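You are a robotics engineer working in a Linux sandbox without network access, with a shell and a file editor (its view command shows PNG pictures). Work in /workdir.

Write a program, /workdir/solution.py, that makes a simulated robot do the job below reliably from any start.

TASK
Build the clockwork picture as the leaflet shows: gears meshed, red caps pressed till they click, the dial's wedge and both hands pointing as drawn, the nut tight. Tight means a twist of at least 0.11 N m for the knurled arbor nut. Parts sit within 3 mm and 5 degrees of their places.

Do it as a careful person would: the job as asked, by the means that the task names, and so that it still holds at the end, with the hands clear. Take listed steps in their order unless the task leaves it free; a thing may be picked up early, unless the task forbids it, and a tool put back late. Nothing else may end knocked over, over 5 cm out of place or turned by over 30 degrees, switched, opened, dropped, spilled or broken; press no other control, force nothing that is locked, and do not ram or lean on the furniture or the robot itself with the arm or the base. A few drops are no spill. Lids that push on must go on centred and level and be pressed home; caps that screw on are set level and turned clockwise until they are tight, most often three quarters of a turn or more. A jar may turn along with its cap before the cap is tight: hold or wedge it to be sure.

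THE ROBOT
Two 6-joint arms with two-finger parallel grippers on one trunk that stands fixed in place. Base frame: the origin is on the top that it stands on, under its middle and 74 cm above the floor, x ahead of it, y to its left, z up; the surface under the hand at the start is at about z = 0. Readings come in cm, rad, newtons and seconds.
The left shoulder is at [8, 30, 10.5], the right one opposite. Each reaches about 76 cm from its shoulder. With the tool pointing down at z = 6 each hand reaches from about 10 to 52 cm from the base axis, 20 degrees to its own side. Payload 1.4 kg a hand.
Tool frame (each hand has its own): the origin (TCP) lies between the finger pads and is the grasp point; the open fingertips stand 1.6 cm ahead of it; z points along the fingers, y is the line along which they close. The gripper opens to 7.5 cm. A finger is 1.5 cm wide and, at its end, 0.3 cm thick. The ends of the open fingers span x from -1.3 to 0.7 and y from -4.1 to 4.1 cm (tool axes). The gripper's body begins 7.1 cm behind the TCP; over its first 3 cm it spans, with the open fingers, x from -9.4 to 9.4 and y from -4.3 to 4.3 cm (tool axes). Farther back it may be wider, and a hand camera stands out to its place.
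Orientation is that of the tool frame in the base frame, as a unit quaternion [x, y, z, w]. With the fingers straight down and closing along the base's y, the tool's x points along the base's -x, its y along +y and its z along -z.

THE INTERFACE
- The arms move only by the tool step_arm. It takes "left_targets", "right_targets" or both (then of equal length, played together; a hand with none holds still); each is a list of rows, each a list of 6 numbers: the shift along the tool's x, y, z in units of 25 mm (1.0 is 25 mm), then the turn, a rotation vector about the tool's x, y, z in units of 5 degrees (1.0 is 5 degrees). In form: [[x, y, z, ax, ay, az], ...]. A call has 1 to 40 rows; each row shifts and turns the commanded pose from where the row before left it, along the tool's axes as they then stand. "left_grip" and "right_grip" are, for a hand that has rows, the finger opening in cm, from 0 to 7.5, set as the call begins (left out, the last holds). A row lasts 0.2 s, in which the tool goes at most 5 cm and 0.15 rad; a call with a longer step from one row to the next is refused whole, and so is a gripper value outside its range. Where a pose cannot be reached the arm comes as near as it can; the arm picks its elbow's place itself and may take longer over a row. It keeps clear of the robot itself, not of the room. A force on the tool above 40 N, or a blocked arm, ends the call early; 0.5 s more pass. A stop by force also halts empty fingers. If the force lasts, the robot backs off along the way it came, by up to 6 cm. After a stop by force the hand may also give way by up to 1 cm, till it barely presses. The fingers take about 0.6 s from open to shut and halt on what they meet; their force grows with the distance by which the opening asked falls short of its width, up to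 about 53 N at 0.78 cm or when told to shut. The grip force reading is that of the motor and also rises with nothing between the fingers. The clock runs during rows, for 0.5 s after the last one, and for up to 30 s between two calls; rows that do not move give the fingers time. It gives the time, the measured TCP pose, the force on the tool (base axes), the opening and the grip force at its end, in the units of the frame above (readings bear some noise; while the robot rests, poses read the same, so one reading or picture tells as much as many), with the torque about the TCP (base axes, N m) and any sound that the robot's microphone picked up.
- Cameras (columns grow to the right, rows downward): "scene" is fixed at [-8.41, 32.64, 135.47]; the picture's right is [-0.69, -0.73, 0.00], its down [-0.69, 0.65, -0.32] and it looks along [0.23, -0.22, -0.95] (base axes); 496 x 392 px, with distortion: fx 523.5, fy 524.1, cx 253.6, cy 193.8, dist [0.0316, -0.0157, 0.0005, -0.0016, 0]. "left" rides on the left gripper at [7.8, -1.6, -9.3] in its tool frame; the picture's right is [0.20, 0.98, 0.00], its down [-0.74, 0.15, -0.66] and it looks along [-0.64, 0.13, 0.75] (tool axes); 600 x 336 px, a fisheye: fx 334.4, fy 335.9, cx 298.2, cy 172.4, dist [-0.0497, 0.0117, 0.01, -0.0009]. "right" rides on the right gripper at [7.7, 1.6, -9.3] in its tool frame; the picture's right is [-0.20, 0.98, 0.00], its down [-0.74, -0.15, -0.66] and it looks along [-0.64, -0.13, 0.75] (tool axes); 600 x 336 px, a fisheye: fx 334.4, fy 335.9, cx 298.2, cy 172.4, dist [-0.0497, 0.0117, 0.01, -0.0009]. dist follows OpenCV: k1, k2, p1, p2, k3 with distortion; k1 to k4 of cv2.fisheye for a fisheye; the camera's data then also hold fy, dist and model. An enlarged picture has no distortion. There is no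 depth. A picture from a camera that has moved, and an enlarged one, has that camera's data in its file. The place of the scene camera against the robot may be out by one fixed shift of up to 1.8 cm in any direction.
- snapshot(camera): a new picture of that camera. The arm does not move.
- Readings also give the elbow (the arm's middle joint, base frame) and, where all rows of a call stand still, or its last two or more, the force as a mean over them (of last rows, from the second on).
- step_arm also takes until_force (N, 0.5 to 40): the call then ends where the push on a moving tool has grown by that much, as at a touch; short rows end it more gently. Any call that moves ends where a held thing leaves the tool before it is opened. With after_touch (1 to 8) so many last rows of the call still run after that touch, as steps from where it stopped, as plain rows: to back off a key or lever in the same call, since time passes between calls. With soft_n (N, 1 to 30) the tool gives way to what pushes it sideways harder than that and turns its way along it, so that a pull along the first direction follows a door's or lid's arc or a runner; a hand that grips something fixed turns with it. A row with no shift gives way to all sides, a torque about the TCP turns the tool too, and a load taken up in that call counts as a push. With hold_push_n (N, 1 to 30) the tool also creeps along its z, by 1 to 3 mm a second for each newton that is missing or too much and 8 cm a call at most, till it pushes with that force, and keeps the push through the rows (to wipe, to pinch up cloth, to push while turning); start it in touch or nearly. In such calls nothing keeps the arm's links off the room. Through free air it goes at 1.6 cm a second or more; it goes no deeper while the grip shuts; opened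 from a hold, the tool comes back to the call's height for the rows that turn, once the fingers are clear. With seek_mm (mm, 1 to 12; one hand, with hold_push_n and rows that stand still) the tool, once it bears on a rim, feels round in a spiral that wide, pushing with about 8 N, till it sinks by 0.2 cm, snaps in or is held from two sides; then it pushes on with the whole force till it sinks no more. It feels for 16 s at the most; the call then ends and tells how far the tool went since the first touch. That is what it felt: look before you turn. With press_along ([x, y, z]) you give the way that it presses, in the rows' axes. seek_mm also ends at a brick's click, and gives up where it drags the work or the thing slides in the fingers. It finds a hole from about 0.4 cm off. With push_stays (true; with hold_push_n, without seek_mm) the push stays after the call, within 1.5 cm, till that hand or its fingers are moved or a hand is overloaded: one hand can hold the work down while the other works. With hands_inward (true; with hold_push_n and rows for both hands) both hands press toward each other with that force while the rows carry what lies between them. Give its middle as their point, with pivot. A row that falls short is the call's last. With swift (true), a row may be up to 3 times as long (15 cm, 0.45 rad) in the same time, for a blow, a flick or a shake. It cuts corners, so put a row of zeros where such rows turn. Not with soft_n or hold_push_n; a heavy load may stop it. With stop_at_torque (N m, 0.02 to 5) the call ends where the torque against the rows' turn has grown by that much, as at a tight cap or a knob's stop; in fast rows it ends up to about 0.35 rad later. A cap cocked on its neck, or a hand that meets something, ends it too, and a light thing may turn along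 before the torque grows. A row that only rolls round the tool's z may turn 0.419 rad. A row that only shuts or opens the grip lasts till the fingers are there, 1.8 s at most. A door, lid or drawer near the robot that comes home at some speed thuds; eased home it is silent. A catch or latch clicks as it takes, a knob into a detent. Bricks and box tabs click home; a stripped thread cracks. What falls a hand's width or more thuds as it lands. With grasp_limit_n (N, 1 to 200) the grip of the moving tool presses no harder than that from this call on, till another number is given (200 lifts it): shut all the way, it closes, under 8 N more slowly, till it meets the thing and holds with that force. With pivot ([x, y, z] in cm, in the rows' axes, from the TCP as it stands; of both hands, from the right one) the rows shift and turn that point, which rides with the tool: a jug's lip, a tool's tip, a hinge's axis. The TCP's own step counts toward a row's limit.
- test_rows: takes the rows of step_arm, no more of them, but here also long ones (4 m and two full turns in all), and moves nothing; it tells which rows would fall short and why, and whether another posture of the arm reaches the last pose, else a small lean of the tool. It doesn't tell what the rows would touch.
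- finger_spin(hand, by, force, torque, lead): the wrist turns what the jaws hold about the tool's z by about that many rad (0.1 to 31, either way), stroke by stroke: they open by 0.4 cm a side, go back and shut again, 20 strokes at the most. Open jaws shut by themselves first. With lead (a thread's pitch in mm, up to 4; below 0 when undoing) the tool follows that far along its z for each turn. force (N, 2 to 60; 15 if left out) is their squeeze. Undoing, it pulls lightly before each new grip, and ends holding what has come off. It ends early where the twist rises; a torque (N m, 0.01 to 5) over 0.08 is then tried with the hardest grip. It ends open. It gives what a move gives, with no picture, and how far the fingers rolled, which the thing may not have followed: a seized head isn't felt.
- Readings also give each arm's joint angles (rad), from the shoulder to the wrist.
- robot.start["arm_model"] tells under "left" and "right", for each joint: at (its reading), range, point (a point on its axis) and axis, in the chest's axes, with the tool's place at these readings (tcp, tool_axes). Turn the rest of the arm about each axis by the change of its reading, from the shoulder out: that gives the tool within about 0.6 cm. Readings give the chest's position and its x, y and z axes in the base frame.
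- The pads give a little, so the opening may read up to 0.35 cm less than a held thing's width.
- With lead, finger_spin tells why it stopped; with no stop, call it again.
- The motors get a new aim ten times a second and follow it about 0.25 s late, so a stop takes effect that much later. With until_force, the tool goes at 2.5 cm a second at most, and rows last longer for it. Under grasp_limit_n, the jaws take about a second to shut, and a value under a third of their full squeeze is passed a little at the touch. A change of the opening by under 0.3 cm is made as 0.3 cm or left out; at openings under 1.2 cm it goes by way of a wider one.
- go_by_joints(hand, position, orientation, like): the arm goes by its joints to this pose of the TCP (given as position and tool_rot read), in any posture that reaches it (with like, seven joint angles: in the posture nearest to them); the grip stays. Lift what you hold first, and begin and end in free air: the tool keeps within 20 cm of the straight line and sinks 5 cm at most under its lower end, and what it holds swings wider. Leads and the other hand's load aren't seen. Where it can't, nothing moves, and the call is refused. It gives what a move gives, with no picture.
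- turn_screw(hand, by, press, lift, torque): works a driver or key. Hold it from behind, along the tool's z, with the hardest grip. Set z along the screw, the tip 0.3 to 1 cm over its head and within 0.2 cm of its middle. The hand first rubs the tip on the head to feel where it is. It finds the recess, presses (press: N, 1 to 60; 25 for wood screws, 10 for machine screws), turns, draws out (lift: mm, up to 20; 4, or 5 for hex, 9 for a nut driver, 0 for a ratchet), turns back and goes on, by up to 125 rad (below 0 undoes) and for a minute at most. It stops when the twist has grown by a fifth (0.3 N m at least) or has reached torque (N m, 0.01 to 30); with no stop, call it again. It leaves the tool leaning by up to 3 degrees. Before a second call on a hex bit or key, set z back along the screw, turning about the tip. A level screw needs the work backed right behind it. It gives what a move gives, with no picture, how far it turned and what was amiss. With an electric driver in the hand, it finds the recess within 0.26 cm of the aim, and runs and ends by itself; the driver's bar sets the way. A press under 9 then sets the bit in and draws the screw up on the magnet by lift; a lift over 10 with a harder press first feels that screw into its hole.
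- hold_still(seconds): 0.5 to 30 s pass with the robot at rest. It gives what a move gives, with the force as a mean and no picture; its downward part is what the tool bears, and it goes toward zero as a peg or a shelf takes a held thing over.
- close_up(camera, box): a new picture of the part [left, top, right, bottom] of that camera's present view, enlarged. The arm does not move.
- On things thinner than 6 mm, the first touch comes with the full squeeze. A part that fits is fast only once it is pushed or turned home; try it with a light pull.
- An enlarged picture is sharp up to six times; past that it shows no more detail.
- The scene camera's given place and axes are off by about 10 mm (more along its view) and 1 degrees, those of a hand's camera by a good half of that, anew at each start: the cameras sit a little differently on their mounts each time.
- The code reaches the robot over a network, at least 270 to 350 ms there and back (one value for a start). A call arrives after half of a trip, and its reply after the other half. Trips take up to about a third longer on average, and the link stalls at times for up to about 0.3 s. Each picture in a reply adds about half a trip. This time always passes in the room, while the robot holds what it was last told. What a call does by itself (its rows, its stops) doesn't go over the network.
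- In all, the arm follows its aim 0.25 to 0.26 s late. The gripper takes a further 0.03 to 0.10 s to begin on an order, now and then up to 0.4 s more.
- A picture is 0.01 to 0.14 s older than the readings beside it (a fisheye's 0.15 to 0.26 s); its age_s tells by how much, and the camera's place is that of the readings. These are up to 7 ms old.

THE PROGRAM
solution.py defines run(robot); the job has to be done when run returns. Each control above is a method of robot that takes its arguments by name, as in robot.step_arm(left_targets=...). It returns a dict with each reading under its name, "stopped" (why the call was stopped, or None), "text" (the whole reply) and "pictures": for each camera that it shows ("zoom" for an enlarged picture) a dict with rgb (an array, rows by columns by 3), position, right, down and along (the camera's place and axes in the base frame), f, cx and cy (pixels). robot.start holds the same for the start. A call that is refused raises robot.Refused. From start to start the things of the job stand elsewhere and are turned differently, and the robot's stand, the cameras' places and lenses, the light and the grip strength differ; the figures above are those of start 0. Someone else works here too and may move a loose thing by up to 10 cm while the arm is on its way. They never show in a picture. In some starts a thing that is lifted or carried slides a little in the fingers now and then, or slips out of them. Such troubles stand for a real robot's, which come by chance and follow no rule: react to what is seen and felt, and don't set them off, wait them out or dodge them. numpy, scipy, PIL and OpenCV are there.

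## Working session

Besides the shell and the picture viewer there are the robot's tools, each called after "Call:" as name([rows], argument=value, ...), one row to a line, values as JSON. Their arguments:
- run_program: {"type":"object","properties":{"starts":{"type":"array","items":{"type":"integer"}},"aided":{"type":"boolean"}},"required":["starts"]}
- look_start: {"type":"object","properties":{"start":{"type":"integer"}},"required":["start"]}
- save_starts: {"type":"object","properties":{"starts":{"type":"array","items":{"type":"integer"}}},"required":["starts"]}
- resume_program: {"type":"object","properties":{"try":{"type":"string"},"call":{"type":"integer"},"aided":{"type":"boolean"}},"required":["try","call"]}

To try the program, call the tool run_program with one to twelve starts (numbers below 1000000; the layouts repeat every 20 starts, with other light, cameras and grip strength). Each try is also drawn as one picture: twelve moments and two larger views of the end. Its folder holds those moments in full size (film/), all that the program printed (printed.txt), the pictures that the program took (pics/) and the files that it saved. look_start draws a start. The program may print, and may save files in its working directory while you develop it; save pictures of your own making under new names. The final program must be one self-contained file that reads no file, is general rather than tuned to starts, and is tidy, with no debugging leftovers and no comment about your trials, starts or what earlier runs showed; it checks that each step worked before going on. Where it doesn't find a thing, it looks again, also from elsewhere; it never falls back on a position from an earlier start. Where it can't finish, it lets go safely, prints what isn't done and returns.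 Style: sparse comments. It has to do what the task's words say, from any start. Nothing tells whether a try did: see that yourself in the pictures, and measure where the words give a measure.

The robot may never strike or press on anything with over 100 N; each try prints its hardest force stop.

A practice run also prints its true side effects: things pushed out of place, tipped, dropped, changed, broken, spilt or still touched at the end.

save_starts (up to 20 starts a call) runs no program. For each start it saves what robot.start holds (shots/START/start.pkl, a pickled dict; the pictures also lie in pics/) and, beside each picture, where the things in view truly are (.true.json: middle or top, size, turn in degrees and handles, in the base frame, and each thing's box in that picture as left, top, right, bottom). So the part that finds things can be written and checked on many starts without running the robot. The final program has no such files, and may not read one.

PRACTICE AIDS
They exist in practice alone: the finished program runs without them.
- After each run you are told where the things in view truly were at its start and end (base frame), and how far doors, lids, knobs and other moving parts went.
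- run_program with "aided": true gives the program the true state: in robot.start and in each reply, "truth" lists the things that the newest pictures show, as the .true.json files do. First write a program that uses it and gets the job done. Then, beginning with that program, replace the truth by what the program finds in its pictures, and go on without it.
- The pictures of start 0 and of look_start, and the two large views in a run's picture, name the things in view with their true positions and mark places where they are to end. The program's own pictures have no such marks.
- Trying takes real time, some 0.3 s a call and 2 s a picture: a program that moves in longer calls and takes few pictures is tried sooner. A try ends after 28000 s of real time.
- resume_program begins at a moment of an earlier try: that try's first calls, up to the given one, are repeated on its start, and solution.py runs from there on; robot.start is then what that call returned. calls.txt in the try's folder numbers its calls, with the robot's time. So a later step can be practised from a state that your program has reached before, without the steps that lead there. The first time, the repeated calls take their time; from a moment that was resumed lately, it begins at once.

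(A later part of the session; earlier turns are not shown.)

```bash
cd /workdir && cat src/job.py
```

```text
from plan import *

NO_TURN, SIDEWAYS_ONLY = np.diag([0, 0, 0, 1e7, 1e7, 1e7]), np.diag([0, 0, 1e7, 1e7, 1e7, 1e7])
POINTING = {DIAL: 0, HOUR: -np.pi / 2, MINUTE: np.pi / 2}
TWIST, LEAD = 0.17, 0.08 / (2 * np.pi)


class Job:
    def __init__(self, robot):
        self.troubles = Setback, robot.Refused, ValueError, IndexError, cv2.error
        self.bench = Bench(robot)
        self.planner = Planner(self.bench)
        self.last_seen, self.threaded = {}, None

    def look_at(self, arm, part, afresh):
        """Measures a loose part again; it may have been moved."""
        bench, kind, eye = self.bench, part.kind, arm.eye
        view = arm.zoom(apply(inv(eye), part.middle), kind.radius + (1.5 if afresh else 0.6))
        hidden = bench.cover_of(arm, part, bench.slate if bench.on_slate(part.middle) else None)
        found = track(view, kind, inv(eye) @ part.pose, 1.5 if afresh else 0.5, hidden)
        if found.score < 0.7 or afresh and kind is CAP:
            found = best_of(found, locate(view, kind, eye, part.middle, 2 if afresh else 1, hidden, 0.7))
        seen = Part(kind, eye @ found.T)
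        if kind is CAP and seen.tilt < 7 * DEG:
            level = inv(eye) @ turned(seen.pose, turn_onto(seen.pose[:3, 2], UP), seen.middle)
            seen.pose = eye @ refine(view, kind, [Fit(level)], hidden, 1, (level, NO_TURN)).T
        log("look", kind.name, found.score, found.count, seen.middle, seen.middle - part.middle, seen.tilt / DEG)
        bench.loose.remove(part)
        self.last_seen[kind] = part.middle
        sure = found.score > (GOOD if afresh else 0.45) and found.count > 35 and has_colour(arm, view, kind, found.T)
        if sure and not bench.is_fitted(seen):
            return bench.remember(kind, like(kind, seen.pose, part.pose))
        if afresh:
            bench.scan(arm, [kind], True, [])
            for other in bench.loose:
                if other.kind is kind and norm(other.middle - part.middle) < (5 if kind is CAP else 15):
                    return other
        raise Setback(f"the {kind.name} is not where it was")

    def approach(self, part, seats):
        """Brings a hand over the part; gives the hand, the part as now seen, the grasp and whether it is final."""
        arm, hold, direct = self.planner.choose(part, seats)
        for looks in range(1, 7):
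            self.bench.make_way(arm)
            over = part.pose @ hold @ frame(p=(0, 0, -4.0))
            self.planner.failed.append(part.pose @ hold)
            arm.travel(arm.raised(over, over[2, 3]), height=EMPTY_HEIGHT, grip=opening_for(part.kind))
            self.planner.failed.pop()
            before, part = part, self.look_at(arm, part, True)
            other, hold, direct = self.planner.choose(part, seats, arm, looks)
            if other is arm and gap(arm.tool, part.pose @ hold)[1] < 35 * DEG and norm(part.middle - before.middle) < 2:
                return arm, part, hold, direct
            arm = other
        raise Setback(f"no grasp on the {part.kind.name} was settled")

    def pick(self, arm, part, hold):
        kind = part.kind
        self.planner.failed.append(part.pose @ hold)
        near = part.pose @ hold @ frame(p=(0, 0, -1.7))
        arm.move(near @ frame(p=(0, 0, -0.8)), near, stride=1.5)
        before, part = part, self.look_at(arm, part, False)
        if norm(part.middle - before.middle) > 0.8 or angle(part.pose[:3, 2], before.pose[:3, 2]) > 12 * DEG:
            raise Setback(f"the {kind.name} has moved")
        grasp = part.pose @ hold
        if not arm.move(grasp @ frame(p=(0, 0, -1.2)), grasp, stride=0.4, until_force=7):
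            arm.move(arm.tool @ frame(p=(0, 0, -0.15)))
        miss = apply(inv(grasp), arm.tool[:3, 3])
        log("grasp miss", miss, gap(grasp, arm.tool)[1] / DEG)
        if miss[2] < (-0.95 if kind is CAP else -0.45):
            self.planner.blocked.append(grasp)
            raise Setback(f"the fingers do not get round the {kind.name}")
        if abs(miss[0]) > 0.15:
            arm.move(arm.tool @ frame(p=(-miss[0], 0, 0)))
        part.in_hand = centred(inv(arm.tool) @ part.pose)
        arm.grip(0)
        self.bench.loose.remove(part)
        arm.load = part
        self.lift(arm, -1.8 * arm.tool[:3, 2])
        self.check_load(arm)
        self.planner.failed.pop()

    def lift(self, arm, way):
        """Lifts the held part, unless it proves fast on the slate."""
        start, on_slate = arm.tool, self.bench.on_slate(arm.tool[:3, 3])
        self.check_grip(arm)
        for length in (0.6, norm(way)) if on_slate else (norm(way),):
            arm.move(shifted(start, length * unit(way)), stride=0.8)
            self.check_grip(arm)
            if on_slate and arm.force[2] < -7:
                arm.move(start, stride=0.4)
                part = self.let_go(arm)
                if part.kind is CAP:
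                    self.bench.fitted.append(Part(CAP, inv(self.bench.slate) @ part.pose))
                elif part.kind is NUT:
                    self.threaded = inv(self.bench.slate) @ part.pose
                raise Setback(f"the {part.kind.name} is fast")

    def check_grip(self, arm):
        part = arm.load
        part.pose = arm.tool @ part.in_hand
        self.last_seen[part.kind] = part.middle
        if arm.opening < min(part.kind.width, 1.6) - 0.9:
            arm.load = None
            raise Setback(f"the {part.kind.name} left the fingers")

    def find_load(self, arm, slate=None):
        """Measures how the part sits in the fingers; False if it cannot be made out."""
        self.check_grip(arm)
        part, hidden = arm.load, self.bench.cover_of(arm, arm.load, slate)
        kind, T = part.kind, inv(arm.mount) @ part.in_hand
        view = arm.zoom(apply(T, [0, 0, kind.height / 2]), kind.radius + 0.4)
        found = track(view, kind, T, 0.6, hidden)
        if found.score < 0.65:
            edges, pinch = view.edge_map(T[2, 3]), apply(T, [0, 0, kind.tip + 0.4])
            swung = [turned(shifted(T, d * unit(T[:3, 3])), rot(a * DEG * arm.mount[1, :3]), pinch)
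                     for a in range(-32, 33, 8) for d in (-0.5, 0, 0.5)]
            seeds = [edges.search(kind.shape, S @ frame(rot_z(b * DEG)), 1, hidden) for S in swung for b in (-8, 0, 8)]
            found = best_of(found, refine(view, kind, seeds, hidden, 5))
        shift, turn = gap(like(kind, found.T, T), T)
        if shift > 0.15 or turn > 2 * DEG:
            unmoved = refine(view, kind, [Fit(T)], hidden, 1, (T, SIDEWAYS_ONLY))
            log("unmoved", shift, turn / DEG, found.score, found.count, unmoved.score, unmoved.count)
            if found.score * found.count < 1.15 * unmoved.score * unmoved.count:
                found = unmoved
        if kind is CAP and angle(found.T[:3, 2], T[:3, 2]) < 4 * DEG:
            log("free", found.score, (arm.mount @ found.T)[:3, 3], (arm.mount @ found.T)[:2, 2] / DEG)
            middle = apply(found.T, [0, 0, 0.5])
            steady = turned(found.T, turn_onto(found.T[:3, 2], T[:3, 2]), middle)
            found.T = refine(view, kind, [Fit(steady)], hidden, 1, (steady, NO_TURN)).T
        now = like(kind, arm.mount @ found.T, part.in_hand)
        log("load", kind.name, found.score, found.count, now[:3, 3], "d", (now - part.in_hand)[:3, 3], rotvec(now[:3, :3] @ part.in_hand[:3, :3].T) / DEG, "axis", now[:2, 2] / DEG)
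        if found.score > 0.42:
            part.in_hand, part.pose = now, arm.tool @ now
        return found.score > 0.42

    def check_load(self, arm, slate=None):
        if not self.find_load(arm, slate):
            raise Setback(f"the {arm.load.kind.name} is not made out in the fingers")

    def carry(self, arm, *stops):
        for _ in range(3):
            arrived = arm.travel(*stops, height=CARRY_HEIGHT)
            self.check_grip(arm)
            if arrived and gap(arm.tool, stops[-1])[0] < 4:
                return
        raise Setback("the arm is blocked")

    def let_go(self, arm):
        part = arm.load
        part.pose, arm.load = arm.tool @ part.in_hand, None
        arm.grip(min(7.5, part.kind.width + 1.0))
        self.withdraw(arm)
        return part

    def withdraw(self, arm):
        away = shifted(arm.tool, UP * 2.5)
        arm.move(shifted(arm.tool, UP * 1.2), arm.raised(away, away[2, 3]), stride=1.0)

    def put_down(self, arm, depth):
        """Lowers the held part by up to depth, till it touches, and leaves it there."""
        arm.move(shifted(arm.tool, -UP * depth), stride=0.2, until_force=8)
        self.check_grip(arm)
        part = self.let_go(arm)
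        up = part.pose[:3, 2]
        rest = UP if part.tilt < 45 * DEG else -UP if part.tilt > 135 * DEG else unit(up * [1, 1, 0])
        self.bench.remember(part.kind, turned(part.pose, turn_onto(up, rest), part.middle))

    def set_down(self, arm, seats):
        """Sets the held part on a free place, to be taken again."""
        there = None
        for _ in range(4):
            T = self.planner.halfway(arm, arm.load, seats)
            if there is not None and norm(T[:2, 3] - there[:2, 3]) < 1.5:
                break
            there = T
            self.carry(arm, arm.raised(T, CARRY_HEIGHT))
            self.bench.floor.update(Overview(arm).floor())
            self.find_load(arm)
        self.carry(arm, shifted(T, UP * 2.5), shifted(T, UP * 1.4))
        self.put_down(arm, 2.0)

    def regain_slate(self, arm):
        with contextlib.suppress(*self.troubles):
            arm.move(shifted(arm.tool, UP * 2), stride=0.8)
            self.bench.find_slate(arm)

    def unload(self, seats):
        """Frees the hands after a setback."""
        for arm in self.bench.arms:
            with contextlib.suppress(*self.troubles):
                if arm.load:
                    self.lift(arm, UP * np.clip(CARRY_HEIGHT - arm.tool[2, 3], 0.7, 4))
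                    self.set_down(arm, seats)
            with contextlib.suppress(*self.troubles):
                if arm.load:
                    self.put_down(arm, arm.load.pose[2, 3] + 0.5)

    def off_seat(self, arm, slate, seat):
        """The held part's pose in the frame of its seat."""
        return inv(slate @ seat) @ arm.tool @ arm.load.in_hand

    def measure(self, arm, slate, seat):
        self.check_grip(arm)
        slate = self.bench.sight(arm, slate)
        self.check_load(arm, slate)
        off = self.off_seat(arm, slate, seat)
        log("off", off[:3, 3], rotvec(off[:3, :3]) / DEG)
        return slate, off

    def over(self, arm, slate, seat, height):
        """The tool pose that holds the part this high over its seat."""
        return slate @ shifted(seat, UP * height) @ inv(arm.load.in_hand)

    def line_up(self, arm, seats, top):
        """Brings the held part over its post; gives the slate's pose and the seat that suits the arm."""
        part = arm.load
        costs = self.planner.seatings(arm, part.kind, seats, inv(part.in_hand)[None])[0]
        if costs.min() >= NO_WAY:
            raise Setback(f"the {part.kind.name} cannot be seated as it is held")
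        seat, slate = seats[costs.argmin()], None
        rise = top - seat[2, 3]
        start = self.over(arm, self.bench.slate, seat, rise + 1.4)
        self.carry(arm, arm.raised(start, start[2, 3]))
        for _ in range(7):
            slate, off = self.measure(arm, slate, seat)
            aside, turn = norm(off[:2, 3]), norm(rotvec(off[:3, :3]))
            if angle(part.in_hand[:3, 2], -UP) > 22 * DEG:
                raise Setback(f"the {part.kind.name} sits askew in the fingers")
            if aside < 0.15 and off[2, 3] < rise + 0.7 and turn < 1.5 * DEG:
                return slate, seat
            if aside > 1.5:
                self.carry(arm, self.over(arm, slate, seat, rise + 1.0))
            else:
                arm.move(*(self.over(arm, slate, seat, rise + h) for h in (0.9, 0.45)), stride=0.4, until_force=12)
        raise Setback(f"the {part.kind.name} does not line up")

    def lower(self, arm, slate, seat, hop, height):
        """Lifts the held part by hop, centres it and lets it down to the height, or till it touches."""
        now = self.off_seat(arm, slate, seat)[2, 3]
        stops = [shifted(arm.tool, slate[:3, 2] * hop)] if hop else []
        stops += [self.over(arm, slate, seat, h) for h in (now + hop - 0.1, height)]
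        arm.move(*stops, stride=0.25, until_force=8)

    def push(self, arm, slate, force, **options):
        down = (-slate[:3, 2] @ arm.tool[:3, :3]).tolist()
        arm.step([STILL] * 6, hold_push_n=force, press_along=down, **options)

    def slide_on(self, arm, seats, top, height, home):
        """Lets the held part down its post, aiming at the height, until it is less than home over its seat."""
        kind, blocks = arm.load.kind, 0
        slate, seat = self.line_up(arm, seats, top)
        aim = seat
        for attempt in range(12):
            if attempt % 4 == 3:
                self.push(arm, slate, 10, seek_mm=5)
            else:
                self.lower(arm, slate, aim, 0.45 if attempt else 0, height)
            slate, off = self.measure(arm, slate, seat)
            log("PECK", kind.name, attempt, off[:3, 3], arm.heard)
            aside, askew = norm(off[:2, 3]), kind.pointed and abs(heading(off[:3, 0])) > 2 * DEG
            if off[2, 3] < home and aside < 0.3 and not askew:
                return slate, seat
            if aside > 0.6 or angle(off[:3, 2], UP) > 7 * DEG:
                break
            if kind in GEARS.values() and abs(off[2, 3] - 0.6) < 0.2:
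                blocks += 1
                aim = seat @ frame(rot_z(kind.period * wrap(0.4 * (blocks - 1), 1)))
        raise Setback(f"the {kind.name} does not go on")

    def snap_on(self, arm, seats, top):
        arm.heard = ""
        slate, seat = self.slide_on(arm, seats, top, 0.15, 0.45)
        for force in (15, 22, 30):
            if "snap" not in arm.heard:
                self.push(arm, slate, force)
        log("SNAP", arm.heard)
        if "snap" not in arm.heard:
            raise Setback("the cap does not click")
        self.bench.fitted.append(Part(CAP, seat))
        self.let_go(arm)

    def screw_on(self, arm, seats, top):
        slate, seat = self.slide_on(arm, seats, top, 0.3, 0.6)
        self.push(arm, slate, 5)
        self.check_grip(arm)
        self.threaded = inv(slate) @ self.let_go(arm).pose
        self.tighten(seat)

    def round_nut(self, slate, yaw, height=0.0):
        """The tool pose that has the fingers on two flats of the nut, as near to the yaw as the flats allow."""
        flats = heading(self.threaded[:3, 0])
        flats += NUT.period * np.floor((yaw + 8 * DEG - heading(slate[:3, 0]) - flats) / NUT.period)
        return slate @ frame(rot_z(flats) @ DOWN, [*self.threaded[:2, 3], self.threaded[2, 3] + NUT.tip + TIP + height])

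    def roll(self, arm, slate, turn):
        """Turns the gripped nut clockwise along its thread; False if the twist ends that."""
        axis, start = slate[:3, 2], arm.tool
        stops = [shifted(turned(start, rot(-a * axis), apply(slate, self.threaded[:3, 3])), -a * LEAD * axis)
                 for a in np.linspace(0, turn, int(turn / 0.43) + 2)[1:]]
        arm.move(*stops, stop_at_torque=TWIST)
        self.threaded = self.threaded @ frame(rot_z(heading(arm.tool[:3, 0]) - heading(start[:3, 0])))
        log("roll", turn, (heading(start[:3, 0]) - heading(arm.tool[:3, 0])) % (2 * np.pi), "miss", (arm.tool - stops[-1])[:3, 3], arm.force, arm.heard)
        return "torque" not in (arm.reply["stopped"] or "")

    def tighten(self, seat):
        """Turns the nut down stroke by stroke; before each the open fingers are set round it anew."""
        bench, heights, stops, rolled = self.bench, [self.threaded[2, 3] - seat[2, 3]], 0, 0
        arm, first, last = self.planner.stroke(Part(NUT, bench.slate @ seat))
        bench.make_way(arm)
        over, wide = self.round_nut(bench.slate, first, 3), opening_for(NUT) + 0.4
        arm.travel(arm.raised(over, over[2, 3]), height=EMPTY_HEIGHT, grip=wide)
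        slate = bench.sight(arm)
        arm.move(self.round_nut(slate, first, 1.5), stride=0.5, until_force=8)
        while stops < 2 and rolled < 70 and self.threaded is not None:
            slate = bench.sight(arm, slate)
            pose = self.find_on_slate(arm, slate, NUT, self.threaded)
            if pose is not None:
                heights.append(pose[2, 3] - seat[2, 3])
                self.threaded = frame(rot_z(heading(pose[:3, 0])), seat[:3, 3] + UP * np.median(heights[-3:]))
            height, grasp = np.median(heights[-3:]), self.round_nut(slate, first)
            arm.move(shifted(grasp, UP * 0.3), grasp, stride=0.3, until_force=8)
            arm.grip(NUT.width - 0.55)
            held, turn = arm.opening > NUT.width - 0.35, (heading(-grasp[:3, 0]) - last) % (2 * np.pi)
            stops = stops + 1 if held and not self.roll(arm, slate, turn) and height < 0.2 else 0
            rolled += turn
            arm.grip(wide)
            arm.move(shifted(arm.tool, UP * 0.4), self.round_nut(slate, first, 0.5))
            if not held and pose is None or rolled > 18 and height > 0.42:
                bench.remember(NUT, slate @ self.threaded)
                self.threaded = None
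        self.withdraw(arm)
        if stops < 2:
            raise Setback("the nut does not come tight")
        bench.fitted.append(Part(NUT, self.threaded))

    def find_on_slate(self, arm, slate, kind, expected):
        """The pose, in the slate's frame, of a part that lies about as expected; None if it is not seen."""
        part = Part(kind, slate @ expected)
        T, hidden = inv(arm.eye) @ part.pose, self.bench.cover_of(arm, part, slate)
        view = arm.zoom(apply(T, [0, 0, kind.height / 2]), kind.radius + 0.5)
        found = track(view, kind, T, 0.6, hidden)
        if found.score < 0.65:
            found = best_of(found, locate(view, kind, arm.eye, part.middle, 0.8, hidden))
        pose = like(kind, inv(slate) @ arm.eye @ found.T, expected)
        log("on slate", kind.name, found.score, found.count, pose[:3, 3], (inv(expected) @ pose)[:3, 3], rotvec((inv(expected) @ pose)[:3, :3]) / DEG)
        return pose if found.score > 0.45 and found.count > 30 else None

    def inspect(self, arm, kind, slate, seat):
        """Books a part that has been let go as fitted if it sits in its seat, else as loose."""
        bench = self.bench
        for look in range(3):
            if look:
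                radius, azimuth = arm.chain.polar(slate @ seat)[:2]
                T = arm.chain.pose(radius, azimuth, EMPTY_HEIGHT, (60, -60)[look - 1] * DEG)
                arm.travel(arm.raised(T, EMPTY_HEIGHT), height=EMPTY_HEIGHT, grip=7.5)
            slate = bench.sight(arm, None if look else slate)
            pose = self.find_on_slate(arm, slate, kind, seat)
            if pose is not None and is_seated(kind, inv(seat) @ pose):
                bench.fitted.append(Part(kind, pose))
                return
        if pose is not None:
            bench.remember(kind, slate @ pose)
        raise Setback(f"the {kind.name} is not home")

    def seats(self, kind, place):
        """All poses on the slate in which this part is rightly seated."""
        if kind.pointed:
            yaws = [POINTING[kind]]
        elif kind.large:
            yaw = 0
            for other in self.bench.fitted:
                line = (place - other.pose[:3, 3])[:2]
                if other.kind.large and norm(line) < kind.radius + other.kind.radius:
                    phase = (heading(line) - heading(other.pose[:3, 0])) / other.kind.period
                    yaw = heading(-line) + (phase + 0.5) * kind.period
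            yaws = yaw + np.arange(0, 2 * np.pi - 0.01, kind.period)
        else:
            yaws = np.arange(0, 360, 15) * DEG
        return np.array([frame(rot_z(yaw), place) for yaw in yaws])

    def attempt(self, kind, seats):
        """Takes a part to its seat, or to a place from which it is better to take."""
        bench, top = self.bench, ARBOR_TOP if kind.pointed or kind is NUT else PIN_TOP
        if self.threaded is not None:
            return self.tighten(seats[0])
        if not any(p.kind is kind for p in bench.loose):
            bench.hunt(kind, self.last_seen.pop(kind, None))
        goal = apply(bench.slate, seats[0, :3, 3])
        part = min((p for p in bench.loose if p.kind is kind),
                   key=lambda p: norm(p.middle - goal) + p.tilt * 10 - 40 * bench.on_slate(p.middle))
        arm, part, hold, direct = self.approach(part, seats)
        self.pick(arm, part, hold)
        if not direct:
            self.planner.detours += 1
            self.set_down(arm, seats)
        elif kind is CAP:
            self.snap_on(arm, seats, top)
        elif kind is NUT:
            self.screw_on(arm, seats, top)
        else:
            slate, seat = self.slide_on(arm, seats, top, -0.15, 0.28)
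            self.let_go(arm)
            self.inspect(arm, kind, slate, seat)

    def is_done(self, kind, place):
        return any(p.kind is kind and norm(p.pose[:3, 3] - place) < 1 for p in self.bench.fitted)

    def install(self, kind, place):
        self.planner.forget()
        self.last_seen.clear()
        for _ in range(20):
            if self.is_done(kind, place):
                break
            seats = self.seats(kind, place)
            try:
                self.attempt(kind, seats)
            except self.troubles as trouble:
                log("SETBACK", trouble, "" if isinstance(trouble, Setback) else __import__("traceback").format_exc())
                print(f"{kind.name}: {trouble}")
                if isinstance(trouble, Astray):
                    self.regain_slate(trouble.arm)
                self.unload(seats)
                if isinstance(trouble, Lost):
                    break
        return self.is_done(kind, place)

    def build(self):
        bench = self.bench
        for arm in bench.arms * 2:
            with contextlib.suppress(*self.troubles):
                if not arm.offsets.any():
                    bench.find_slate(arm)
        if bench.slate is None:
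            return print("The slate was not found.")
        for arm in bench.arms:
            with contextlib.suppress(*self.troubles):
                bench.survey(arm, [kind for kind in KINDS if (kind in GEARS.values()) == (arm is bench.left)])
        for kind, place in STEPS:
            log("=====", kind.name)
            if not self.install(kind, place):
                log("FAILED", kind.name)
                return
        with contextlib.suppress(*self.troubles):
            self.review()

    def review(self):
        """Looks over the finished picture; the nut may have dragged a hand round within the play of its hole."""
        bench = self.bench
        arm = min(bench.arms, key=lambda a: norm(bench.slate[:3, 3] - a.chain.base))
        bench.face_slate(arm, 13, 0, 15, 0, grip=0)
        slate = bench.sight(arm)
        for part in [p for p in bench.fitted if p.kind in (HOUR, MINUTE)]:
            pose = self.find_on_slate(arm, slate, part.kind, part.pose)
            if pose is not None and gap(pose, part.pose)[0] < 0.4:
                if 5 * DEG < abs(wrap(heading(pose[:3, 0]) - POINTING[part.kind])) < 12 * DEG:
                    bench.fitted.remove(part)

    def finish(self):
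        """Takes the hands clear and tells how far the job got."""
        for arm in self.bench.arms:
            with contextlib.suppress(*self.troubles):
                if arm.load:
                    self.let_go(arm)
                self.bench.stand_back(arm)
        undone = [kind.name for kind, place in STEPS if not self.is_done(kind, place)]
        print("Not done: " + ", ".join(undone) if undone else "The clockwork picture is built.")


def is_seated(kind, off):
    askew = kind.pointed and abs(heading(off[:3, 0])) > 3.2 * DEG
    return norm(off[:2, 3]) < 0.25 and abs(off[2, 3]) < 0.2 and angle(off[:3, 2], UP) < 5 * DEG and not askew


def like(kind, T, reference):
    """The pose that looks the same as T and is turned most nearly like the reference."""
    R = T[:3, :3].T @ reference[:3, :3]
    turn = np.arctan2(R[1, 0] - R[0, 1], R[0, 0] + R[1, 1])
    return T @ frame(rot_z(kind.period * round(turn / kind.period) if kind.period else turn))


def centred(T):
    """A part's pose in the tool frame once the fingers have closed on it."""
    axis, point = T[:3, 2], apply(T, [0, 0, 0.6])
    return shifted(turned(T, turn_onto(axis, unit(axis * [1, 0, 1])), point), [0, -point[1], 0])


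def run(robot):
    job = Job(robot)
    job.build()
    job.finish()
```

```bash
cd /workdir && cat src/plan.py src/search.py
```

```text
from bench import *

NO_WAY = 1000.0


class Planner:
    """Rates tool poses by reach and by room, and picks grasps and places from many candidates."""

    def __init__(self, bench):
        self.bench = bench
        self.forget()

    def forget(self):
        """Clears the record of grasps that failed, of those where a finger was stopped, and of parts set down."""
        self.failed, self.blocked, self.detours = [], [], 0

    def posts(self, but):
        """Everything to keep clear of, as upright cylinders: x, y, radius, top."""
        bench, out = self.bench, [(0, 0, 6, 60)]
        for x, y, _ in (arm.chain.base for arm in bench.arms):
            out += [(x, y, 7, 15), (x, y - 7, 4.2, 2), (x, y + 7, 4.2, 2)]
        for part in bench.everything():
            kind, top = part.kind, part.middle[2] + part.kind.height / 2
            if kind.pointed and not kind.large:
                out += [(*apply(part.pose, [0, y, 0])[:2], 0.5, apply(part.pose, [0, y, 0.2])[2])
                        for y in (1.4, kind.radius - 0.4)]
            if part is not but:
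                out.append((*part.middle[:2], kind.width / 2, top))
                if kind.large:
                    out.append((*part.middle[:2], kind.radius, part.pose[2, 3] + 0.6))
        out += [(*apply(bench.slate, [*at, 0])[:2], 0.4, SLATE_TOP + top)
                for at, top in [(at, PIN_TOP) for at in AXLES.values()] + [(ARBOR, ARBOR_TOP)]
                if but is None or norm(apply(bench.slate, [*at, 0])[:2] - but.middle[:2]) > 0.6]
        parts = np.array(out)
        cloth = np.array([at for at, room in bench.floor.items() if room < 0 and at[0] % 2 + at[1] % 2 == 0] + [(0, 0)])
        cloth = cloth[(norm(cloth[:, None] - parts[:, :2], axis=2) > parts[:, 2] + 2).all(1)]
        depth = (norm(cloth[:, None] - cloth, axis=2) < 3).sum(1)
        return np.vstack([parts, np.c_[cloth, np.ones(len(cloth)), 0.6 * depth][depth > 4]])

    def rate(self, arm, T, opening, lift, but=None):
        """The cost of having the tool at each of the poses T and lift cm behind them."""
        slack = np.minimum(arm.slack(T), arm.slack(T @ frame(p=(0, 0, -lift))))
        reach = norm((T[:, :3, 3] - arm.chain.base)[:, :2], axis=1)
        trunk = off_line(np.zeros(3), arm.chain.base, T[:, :3, 3])
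        cost = 12 * ramp(-slack, -0.2, 0) ** 2 + 10 * np.maximum(0, 13.5 - trunk) + 0.3 * np.maximum(0, reach - 35)
        cost += 10 * ramp(-arm.clearance(T), -3, -1)
        cost[slack < 0.025] = NO_WAY
        live = np.flatnonzero(cost < NO_WAY)
        y = opening / 2
        fingers = [(x, s * (y + out), z) for z, back, thick in ((TIP, -0.57, 0.3), (0.3, -1.4, 0.55), (-1, -2.2, 0.8))
                   for x in (0.55, 0, back) for s in (-1, 1) for out in (0, thick)]
        body = [(x, s * 4.3, z) for x in (-9.4, -4, 3, 9.4) for s in (-1, 0, 1) for z in (-7.1, -10.5)]
        body += [(x, s * (y + out), z) for x, out, z in ((-7, 3.3, -7), (0.5, 3.3, -7), (-4.2, 1, -4)) for s in (-1, 1)]
        X = np.einsum("nij,kj->nki", T[live, :3, :3], np.array(fingers + body)) + T[live, None, :3, 3]
        wanted = np.r_[np.full(len(fingers), 0.35), np.full(len(body), 1.5)]
        room = np.where(self.bench.on_slate(X, 0.3), X[..., 2] - SLATE_TOP, 9)
        room[:, :len(fingers)] += 0.2
        room[:, len(fingers):] = np.minimum(room, X[..., 2] - 0.6)[:, len(fingers):]
        for x0, y0, radius, top in self.posts(but):
            if len(live) and norm(T[live, :2, 3] - [x0, y0], axis=1).min() < radius + 16:
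                room = np.minimum(room, np.maximum(np.hypot(X[..., 0] - x0, X[..., 1] - y0) - radius,
                                                   X[..., 2] - top + 0.2))
        back = np.maximum(self.bench.back, T[live, 0, 3]) + 3
        behind = (X[..., 0] - back[:, None] - 0.33 * X[..., 2]).max(1, initial=0)
        beside = (self.bench.wall + 2 - X[..., 1]).max(1, initial=0)
        other = self.bench.other(arm)
        apart = off_line(X, other.chain.base, other.parked[:3, 3]).min(1, initial=np.inf)
        cost[live] += 40 * np.maximum(1 - room / wanted, 0).max(1) + 3 * (behind + beside)
        cost[live] += 8 * np.maximum(0, 16 - apart) + NO_WAY * (apart < 10)
        return cost

    def grasps(self, part):
        """Ways to take a part, as tool poses in its frame, with their costs."""
        kind, up = part.kind, part.pose[2, :3]
        poses, costs = [], []
        for turn in np.arange(0, 360, 30 if kind is NUT else 10) * DEG:
            for lean in np.arange(-180, 180, 10) * DEG if kind is CAP else np.arange(-30, 31, 10) * DEG:
                R = rot_z(turn) @ rot([0, lean, 0]) @ DOWN
                slope, steep = abs(R[:, 1] @ up), -R[:, 2] @ up
                crosswise = part.tilt > 45 * DEG or abs(lean) > 31 * DEG
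                if steep < np.cos(42 * DEG) or crosswise and slope > 0.13:
                    continue
                if crosswise:
                    middle = UP * 0.6
                    depth = (height_over_ground(kind, up, middle) - 0.25 - 0.57 * abs(R[:, 0] @ up)) / steep
                else:
                    sink = 0 if kind.large else max(0, 1.1 * slope - 0.1)
                    middle, depth = UP * (kind.tip + sink + 0.57 * abs(np.sin(lean)) + 0.3 * np.cos(lean)), 0.3
                poses.append(frame(R, middle + (min(depth, 0.6) - TIP) * R[:, 2]))
                blade = (4 * (1 - R[1, 0]) + 6 * R[1, 1] ** 2) * (kind in (HOUR, MINUTE))
                askew = (10 if kind.large else 60) * slope + 8 * np.arccos(min(steep, 1))
                costs.append(abs(lean) / DEG + askew + blade)
        return np.array(poses), np.array(costs)

    def seatings(self, arm, kind, seats, hold):
        """The cost of each grasp in hold at each of the seats."""
        T = (self.bench.slate @ seats[None] @ hold[:, None]).reshape(-1, 4, 4)
        target = Part(kind, self.bench.slate @ seats[0])
        lift = (ARBOR_TOP if norm(seats[0, :2, 3] - ARBOR) < 1 else PIN_TOP) + 0.5 - seats[0, 2, 3]
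        roll = wrap(np.arctan2(-T[:, 0, 1], T[:, 1, 1]) - heading(target.middle - arm.chain.base))
        mine, theirs = (norm((target.middle - a.chain.base)[:2]) for a in (arm, self.bench.other(arm)))
        stretch = max(0, mine - max(45, theirs))
        cost = self.rate(arm, T, kind.width + 0.8, lift, target) + 2 * np.abs(roll) + 15 * stretch
        return cost.reshape(len(hold), len(seats))

    def choose(self, part, seats, ready=None, looks=0):
        """The arm and the grasp for a part, and whether they can take it straight to its seat.

        The more looks the part has had, the more the arm that stands ready over it is favoured.
        """
        poses, base = self.grasps(part)
        lean = np.arccos(np.clip(-poses[:, 2, 2], -1, 1))
        straight = np.flatnonzero(lean < (1 if part.kind is NUT else 11) * DEG)
        options = []
        for arm in self.bench.arms:
            if norm(part.middle - arm.chain.base) > 58:
                continue
            T = part.pose @ poses
            roll = wrap(np.arctan2(-T[:, 0, 1], T[:, 1, 1]) - heading(part.middle - arm.chain.base))
            cost = base + self.rate(arm, T, opening_for(part.kind), 1.8, part) + np.abs(roll)
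            for tried in (F for F in self.failed if norm(F[:3, 3] - part.middle) < 4):
                cost += 30 * np.exp(-(turn_between(T, tried) / 0.4) ** 2)
            for tried in (F for F in self.blocked if norm(F[:3, 3] - part.middle) < 4):
                cost += 70 * (T[:, :3, 1] @ tried[:3, 1]) ** 6
            cost += looks ** 2 * (5 * turn_between(T, arm.tool) if arm is ready else 8)
            options.append((cost.min() + 60 + 12 * self.detours, arm, poses[cost.argmin()], False))
            usable = straight[cost[straight] < NO_WAY]
            if len(usable):
                usable = usable[np.argsort(cost[usable])[:60 if part.kind.pointed else 5]]
                total = cost[usable] + self.seatings(arm, part.kind, seats, poses[usable]).min(1)
                options.append((total.min(), arm, poses[usable[total.argmin()]], True))
        cost, arm, hold, direct = min(options, key=lambda o: o[0], default=(NO_WAY, None, None, False))
        log("choose", part.kind.name, [(round(o[0]), o[1].side[0], o[3]) for o in options])
        if cost >= NO_WAY:
            self.bench.loose.remove(part)
            raise Setback(f"the {part.kind.name} is out of reach")
        return arm, hold, direct

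    def stroke(self, nut):
        """The arm that can roll farthest round the nut, and the headings at which that roll begins and ends."""
        options, rolls = [], np.arange(120, -121, -5) * DEG
        for arm in self.bench.arms:
            yaws = heading(nut.middle - arm.chain.base) + rolls
            T = np.array([frame(rot_z(yaw) @ DOWN, nut.pose[:3, 3] + UP * (NUT.tip + TIP)) for yaw in yaws])
            cost = self.rate(arm, T, opening_for(NUT), 0.5, nut)
            for i, j in itertools.combinations(range(len(rolls)), 2):
                options.append(((cost[i:j + 1].max() + 10) / (j - i), arm, yaws[i], yaws[j]))
        cost, arm, first, last = min(options, key=lambda o: o[0])
        log("stroke", cost, arm.side, first / DEG, last / DEG)
        if cost > 15:
            raise Setback("no hand can roll round the nut")
        return arm, first, last

    def halfway(self, arm, part, seats):
        """A tool pose that sets the held part down where, and as, it is better to take."""
        bench, kind = self.bench, part.kind
        seat = bench.slate @ seats[0]
        finisher = min(bench.arms, key=lambda a: norm(seat[:3, 3] - a.chain.base))
        need = (kind.radius if kind.large or kind.pointed else 1.2) + 0.8
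        spots = np.array([(*at, 0.0) for at, room in bench.floor.items() if room > need]).reshape(-1, 3)
        posts = self.posts(None)
        clear = (norm(spots[:, None, :2] - posts[:, :2], axis=2) - posts[:, 2]).min(1, initial=9)
        keep = (clear > need + 0.5) & (bench.on_slate(spots, -need) | ~bench.on_slate(spots, need + 1.5))
        spots, clear = spots[keep], clear[keep]
        spots[bench.on_slate(spots), 2] = SLATE_TOP
        mine, theirs = (norm((spots - a.chain.base)[:, :2], axis=1) for a in (arm, finisher))
        slant = angle(part.in_hand[:3, 2], -UP)
        penalty = 0.7 * np.maximum(0, 9 - clear) + 0.05 * norm(spots - part.middle, axis=1)
        penalty += np.maximum(0, bench.wall + 22 - spots[:, 1])
        if slant > 35 * DEG:
            penalty += 1.5 * np.abs(mine - 23)
            leans = [rot([0, a, 0]) for a in np.arange(-40, 41, 5) * DEG]
        else:
            penalty += 2 * (np.maximum(0, np.maximum(mine, theirs) - 34) + np.maximum(0, 20 - np.minimum(mine, theirs)))
            leans = [turn_onto(part.in_hand[:3, 2], -UP)]
        chosen = []
        for k in np.argsort(penalty):
            if len(chosen) < 10 and all(norm(spots[k] - spots[other]) > 3.5 for other in chosen):
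                chosen.append(k)
        poses, next_poses, costs = [], [], []
        for k, lean, roll in itertools.product(chosen, leans, np.arange(-110, 111, 10) * DEG):
            level = rot_z(heading(spots[k] - arm.chain.base) + roll) @ DOWN
            rest = level @ lean @ part.in_hand[:3, :3]
            tilt, again = angle(rest[:, 2], UP) / DEG, level
            if tilt < 33:
                cost = 0.3 * tilt + 3 * kind.pointed * abs(wrap(heading(rest[:, 0]) - heading(seat[:3, 0])))
            elif abs(tilt - 90) < 24:
                cost = 80 + 0.3 * abs(tilt - 90)
                again = level @ rot([0, -32 * DEG * np.sign(rest[:, 2] @ level[:, 0]), 0])
            elif tilt > 170:
                cost = 200
            else:
                continue
            origin = spots[k] + UP * height_over_ground(kind, rest[2], np.zeros(3))
            poses.append(frame(rest, origin) @ inv(part.in_hand))
            next_poses.append(frame(again, spots[k] + UP * 0.8 - again[:, 2] * 1.2))
            costs.append(cost + penalty[k] + 0.5 * abs(roll))
        if poses:
            costs = costs + self.rate(arm, np.array(poses), kind.width + 1, 2.0)
            if slant > 35 * DEG:
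                costs += np.minimum(self.rate(arm, np.array(next_poses), kind.width + 1.2, 4.0), 100)
            log("halfway", slant / DEG, len(spots), costs.min(), arm.chain.polar(poses[costs.argmin()]))
            if costs.min() < NO_WAY:
                return poses[costs.argmin()]
        raise Setback(f"there is no free place for the {kind.name}")


def height_over_ground(kind, up, point):
    """How high a point of a part is over the part's lowest point, with up given in the part's frame."""
    rims = [(0.8, 0), (0.8, 1.1), (0.5, 1.32), (0, 1.4)] if kind is CAP else [(kind.width / 2, 0)]
    return point @ up - min(z * up[2] - r * np.hypot(*up[:2]) for r, z in rims)


def opening_for(kind):
    return min(7.5, kind.width + (1.7 if kind.large else 1.2))
from arm import *

CELL = 0.125


def ramp(x, low, high):
    return np.clip((x - low) / (high - low), 0, 1)


def disc(radius):
    n = int(radius / CELL)
    return (np.hypot(*np.mgrid[-n:n + 1, -n:n + 1]) <= radius / CELL).astype(np.float32)


class Overview:
    """A wide picture laid flat on the table, with maps of the colours that mark the parts."""

    def __init__(self, arm, height=1.2):
        self.view, self.eye, self.hidden = arm.picture(WIDE), arm.eye, screen(arm.solids())
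        middle, steps = self.eye[:2, 3] + 14 * unit(self.eye[:2, 2]), np.arange(-30, 30, CELL)
        self.grid = np.stack(np.broadcast_arrays(middle[0] + steps[None], middle[1] + steps[:, None], height), -1)
        P = apply(inv(self.eye), self.grid)
        uv = self.view.project(P)
        covered = self.hidden(P[2::4, 2::4].reshape(-1, 3)).reshape(len(steps) // 4, -1)
        covered = cv2.resize(cv2.dilate(covered.astype(np.uint8), np.ones((3, 3), np.uint8)), P.shape[1::-1]) > 0
        self.seen = self.view.inside(uv) & (P[..., 2] > 5) & ~covered
        self.near = self.seen & arm.sees(P) & (norm(P, axis=-1) < 40)
        rgb = self.view.sample(uv) + 4
        sample = rgb[self.seen][::11]
        warmth = np.log(sample[:, 0] / sample[:, 2])
        grey = sample[:, 1] > 0.6 * np.median(sample[:, 1])
        grey &= warmth >= min(-0.1, np.quantile(warmth[grey], 0.9))
        grey &= warmth <= np.quantile(warmth[grey], 0.3)
        arm.white = np.median(sample[grey] / sample[grey][:, 1:2], axis=0) ** 0.8
        r, g, b = np.moveaxis(rgb / arm.white, -1, 0)
        small = cv2.resize(np.clip(rgb.max(-1), 0, 255).astype(np.uint8), None, fx=0.25, fy=0.25)
        level = rgb.max(-1) / (cv2.resize(cv2.medianBlur(small, 17), P.shape[1::-1]) + 1.0)
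        redness, yellowness = (r - g) / (r + g), (g - b) / (g + b)
        cue = {"red": ramp(redness, 0.25, 0.4) * ramp(-yellowness, -0.3, -0.18),
               "copper": ramp(redness, 0.13, 0.22) * ramp(yellowness, 0.08, 0.18),
               "yellow": ramp(yellowness, 0.27, 0.42) * ramp(-redness, -0.27, -0.2),
               "blue": ramp((b - r) / (b + r), 0.05, 0.2) * ramp((b - g) / (b + g), 0.0, 0.05),
               "green": ramp(-redness, 0.06, 0.14) * ramp(yellowness, -0.06, -0.02)}
        plain = 1 - np.max(list(cue.values()), axis=0)
        cue["dark"] = ramp(-level, -0.68, -0.5) * plain
        gx, gy = (cv2.Sobel(rgb, cv2.CV_32F, a, 1 - a, scale=0.125) for a in (1, 0))
        tensor = np.dstack([(gx * gx).sum(2), (gy * gy).sum(2), (gx * gy).sum(2)])
        tensor /= tensor[..., :1] + tensor[..., 1:2] + (3 + 0.06 * rgb.mean(2, keepdims=True)) ** 2
        self.edgy = tensor[..., 0] + tensor[..., 1] > 0.35
        xx, yy, xy = np.moveaxis(cv2.GaussianBlur(tensor * self.seen[..., None], (0, 0), 0.6 / CELL), -1, 0)
        busy = (xx + yy) / 2 - np.hypot((xx - yy) / 2, xy)
        cue["busy"] = ramp(busy, 0.015, 0.05)
        cue["pale"] = cue["busy"] * ramp(level, 0.55, 0.7) * plain * ramp(-yellowness, -0.16, -0.08)
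        self.cue = {name: (m * self.seen).astype(np.float32) for name, m in cue.items()}

    def spots(self, kind, colour, least):
        """Places that stand out from their surroundings as this kind of part would, the best first."""
        radius = kind.radius if kind.large else kind.width / 2
        inner, near, outer = disc(radius), disc(1.15 * radius + 0.5), disc(1.4 * radius + 1.3)
        outer -= np.pad(near, (len(outer) - len(near)) // 2)
        inner = np.pad(inner, (len(outer) - len(inner)) // 2)
        score = cv2.filter2D(self.cue[colour], -1, inner / inner.sum() - 1.5 * outer / outer.sum())
        peaks = np.argwhere((score > least) & (score >= cv2.dilate(score, np.ones((13, 13), np.uint8))) & self.near)
        out = []
        for i, j in sorted(peaks, key=lambda ij: -score[tuple(ij)]):
            if all(norm(self.grid[i, j] - p) > 2 * radius for p in out):
                out.append(self.grid[i, j])
        return out

    def floor(self):
        """For each square centimetre in view: how far the surface round it is plain, or -1 if it is cloth."""
        cloth = cv2.blur(self.cue["yellow"] + self.cue["blue"], (9, 9)) > 0.4
        room = cv2.distanceTransform((self.seen & ~self.edgy & ~cloth).astype(np.uint8), cv2.DIST_L2, 3) * CELL
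        whole = cv2.distanceTransform(self.seen.astype(np.uint8), cv2.DIST_L2, 3) * CELL > 2
        room, take = np.where(cloth, -1, room)[::4, ::4], (self.near & whole)[::4, ::4]
        return dict(zip(map(tuple, self.grid[::4, ::4][take, :2].round().astype(int).tolist()), room[take]))

    def slate(self):
        """The best fit of the slate, in the camera frame."""
        vote = cv2.resize(1.7 * self.cue["green"] - 0.7 * self.seen.astype(np.float32), None, fx=0.25, fy=0.25,
                          interpolation=cv2.INTER_AREA)
        guesses = []
        for yaw in np.arange(0, np.pi, 6 * DEG):
            stencil = np.zeros((71, 71), np.float32)
            corners = box(*FACE) @ rot_z(yaw)[:2, :2].T / (4 * CELL) + 35
            cv2.fillPoly(stencil, [np.round(corners * 16).astype(np.int32)], 1, shift=4)
            score = cv2.filter2D(vote, -1, stencil / stencil.sum(), borderType=cv2.BORDER_CONSTANT)
            i, j = np.unravel_index(score.argmax(), score.shape)
            guesses.append((score[i, j], frame(rot_z(yaw), [*self.grid[4 * i + 2, 4 * j + 2, :2], SLATE_TOP])))
        best = Fit(np.eye(4))
        for score, guess in sorted(guesses, key=lambda g: -g[0])[:8]:
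            if score > 0.08 and best.score < 0.6:
                T = inv(self.eye) @ guess
                prior = T, np.diag([1, 1, 1, 300, 300, 300])
                T = fit(self.view, SLATE_BORDER, T, (40, 30, 16, 8, 4), self.hidden, prior).T
                for turn in (0, np.pi):
                    found = fit(self.view, SLATE, T @ frame(rot_z(turn)), (4, 3, 2), self.hidden, limit=900)
                    best = best_of(best, found)
        return best


def has_colour(arm, view, kind, T):
    """Whether a small part, fitted at the pose T of the camera frame, shows the colour of its kind."""
    if kind.large:
        return True
    rim = apply(T, [0, 0, kind.height / 2]) + ring(0.38 * kind.width, 24) @ np.eye(2, 3)
    r, g, b = np.median(view.sample(view.project(rim)) + 4, axis=0) / arm.white
    dark = max(r, g, b) < 0.75 * np.quantile(((view.fine[::4, ::4] + 4) / arm.white).max(-1), 0.9)
    return {"red": r > 1.55 * g, "yellow": g > 1.5 * b, "blue": b > 1.4 * r,
            "dark": dark and 0.5 * r < b < 1.35 * r}[kind.colour]


def postures(kind):
    """The ways that a part may lie, as groups of rotations, the likeliest group first."""
    def leaning(tilt, n):
        return [rot([*axis, 0]) for axis in ring(tilt * DEG, n)]

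    if kind is CAP:
        return [[np.eye(3), DOWN] + leaning(20, 6) + leaning(38, 12) + leaning(90, 36) + leaning(150, 12)]
    step = 15 * DEG if kind.period > np.pi and kind is not DIAL else min(0.26 / kind.radius, kind.period / 3)
    yaws = [rot_z(a) for a in np.arange(0, kind.period, step)]
    tilts = [leaning(9, 6), leaning(17, 10)] if kind.large else [leaning(17, 6), leaning(32, 10)]
    return [[tilt @ yaw for tilt in group for yaw in yaws] for group in [[np.eye(3)]] + tilts]


def refine(view, kind, seeds, hidden, keep, prior=None):
    pixel = view.f / seeds[0].T[2, 3]
    reaches = np.maximum(pixel * np.array([0.16, 0.1, 0.06, 0.04, 0.04 if kind is CAP else 0.025]), [4, 3, 3, 2, 2])
    return best_of(*(fit(view, kind.shape, seed.T, reaches, hidden, prior) for seed in leading(seeds, keep)))


def locate(view, kind, eye, middle, radius, hidden, sure=0.62):
    """The best fit, in the camera frame, of a part that lies anyhow near the given point."""
    P = apply(inv(eye), middle)
    edges, best = view.edge_map(P[2]), Fit(frame(p=P))
    depths = (-0.9, 0, 0.9) if kind.large and kind is not DIAL else (0,)
    for group in postures(kind):
        seeds = [edges.search(kind.shape, frame(R, P + d * unit(P) - R[:, 2] * kind.height / 2), radius, hidden)
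                 for R in eye[:3, :3].T @ np.array(group) for d in depths]
        found = refine(view, kind, seeds, hidden, 12 if kind is CAP else 4)
        if abs((eye @ found.T)[2, 3] - middle[2]) < 3:
            best = best_of(best, found)
        if best.score > sure:
            break
    return best


def track(view, kind, T, radius, hidden):
    """The best fit of a part that lies nearly at the pose T of the camera frame."""
    edges = view.edge_map(T[2, 3])
    seeds = [edges.search(kind.shape, shifted(T, d * unit(T[:3, 3])), radius, hidden) for d in (-0.3, 0, 0.3)]
    return best_of(refine(view, kind, seeds, hidden, 1), refine(view, kind, [Fit(T)], hidden, 1))
```

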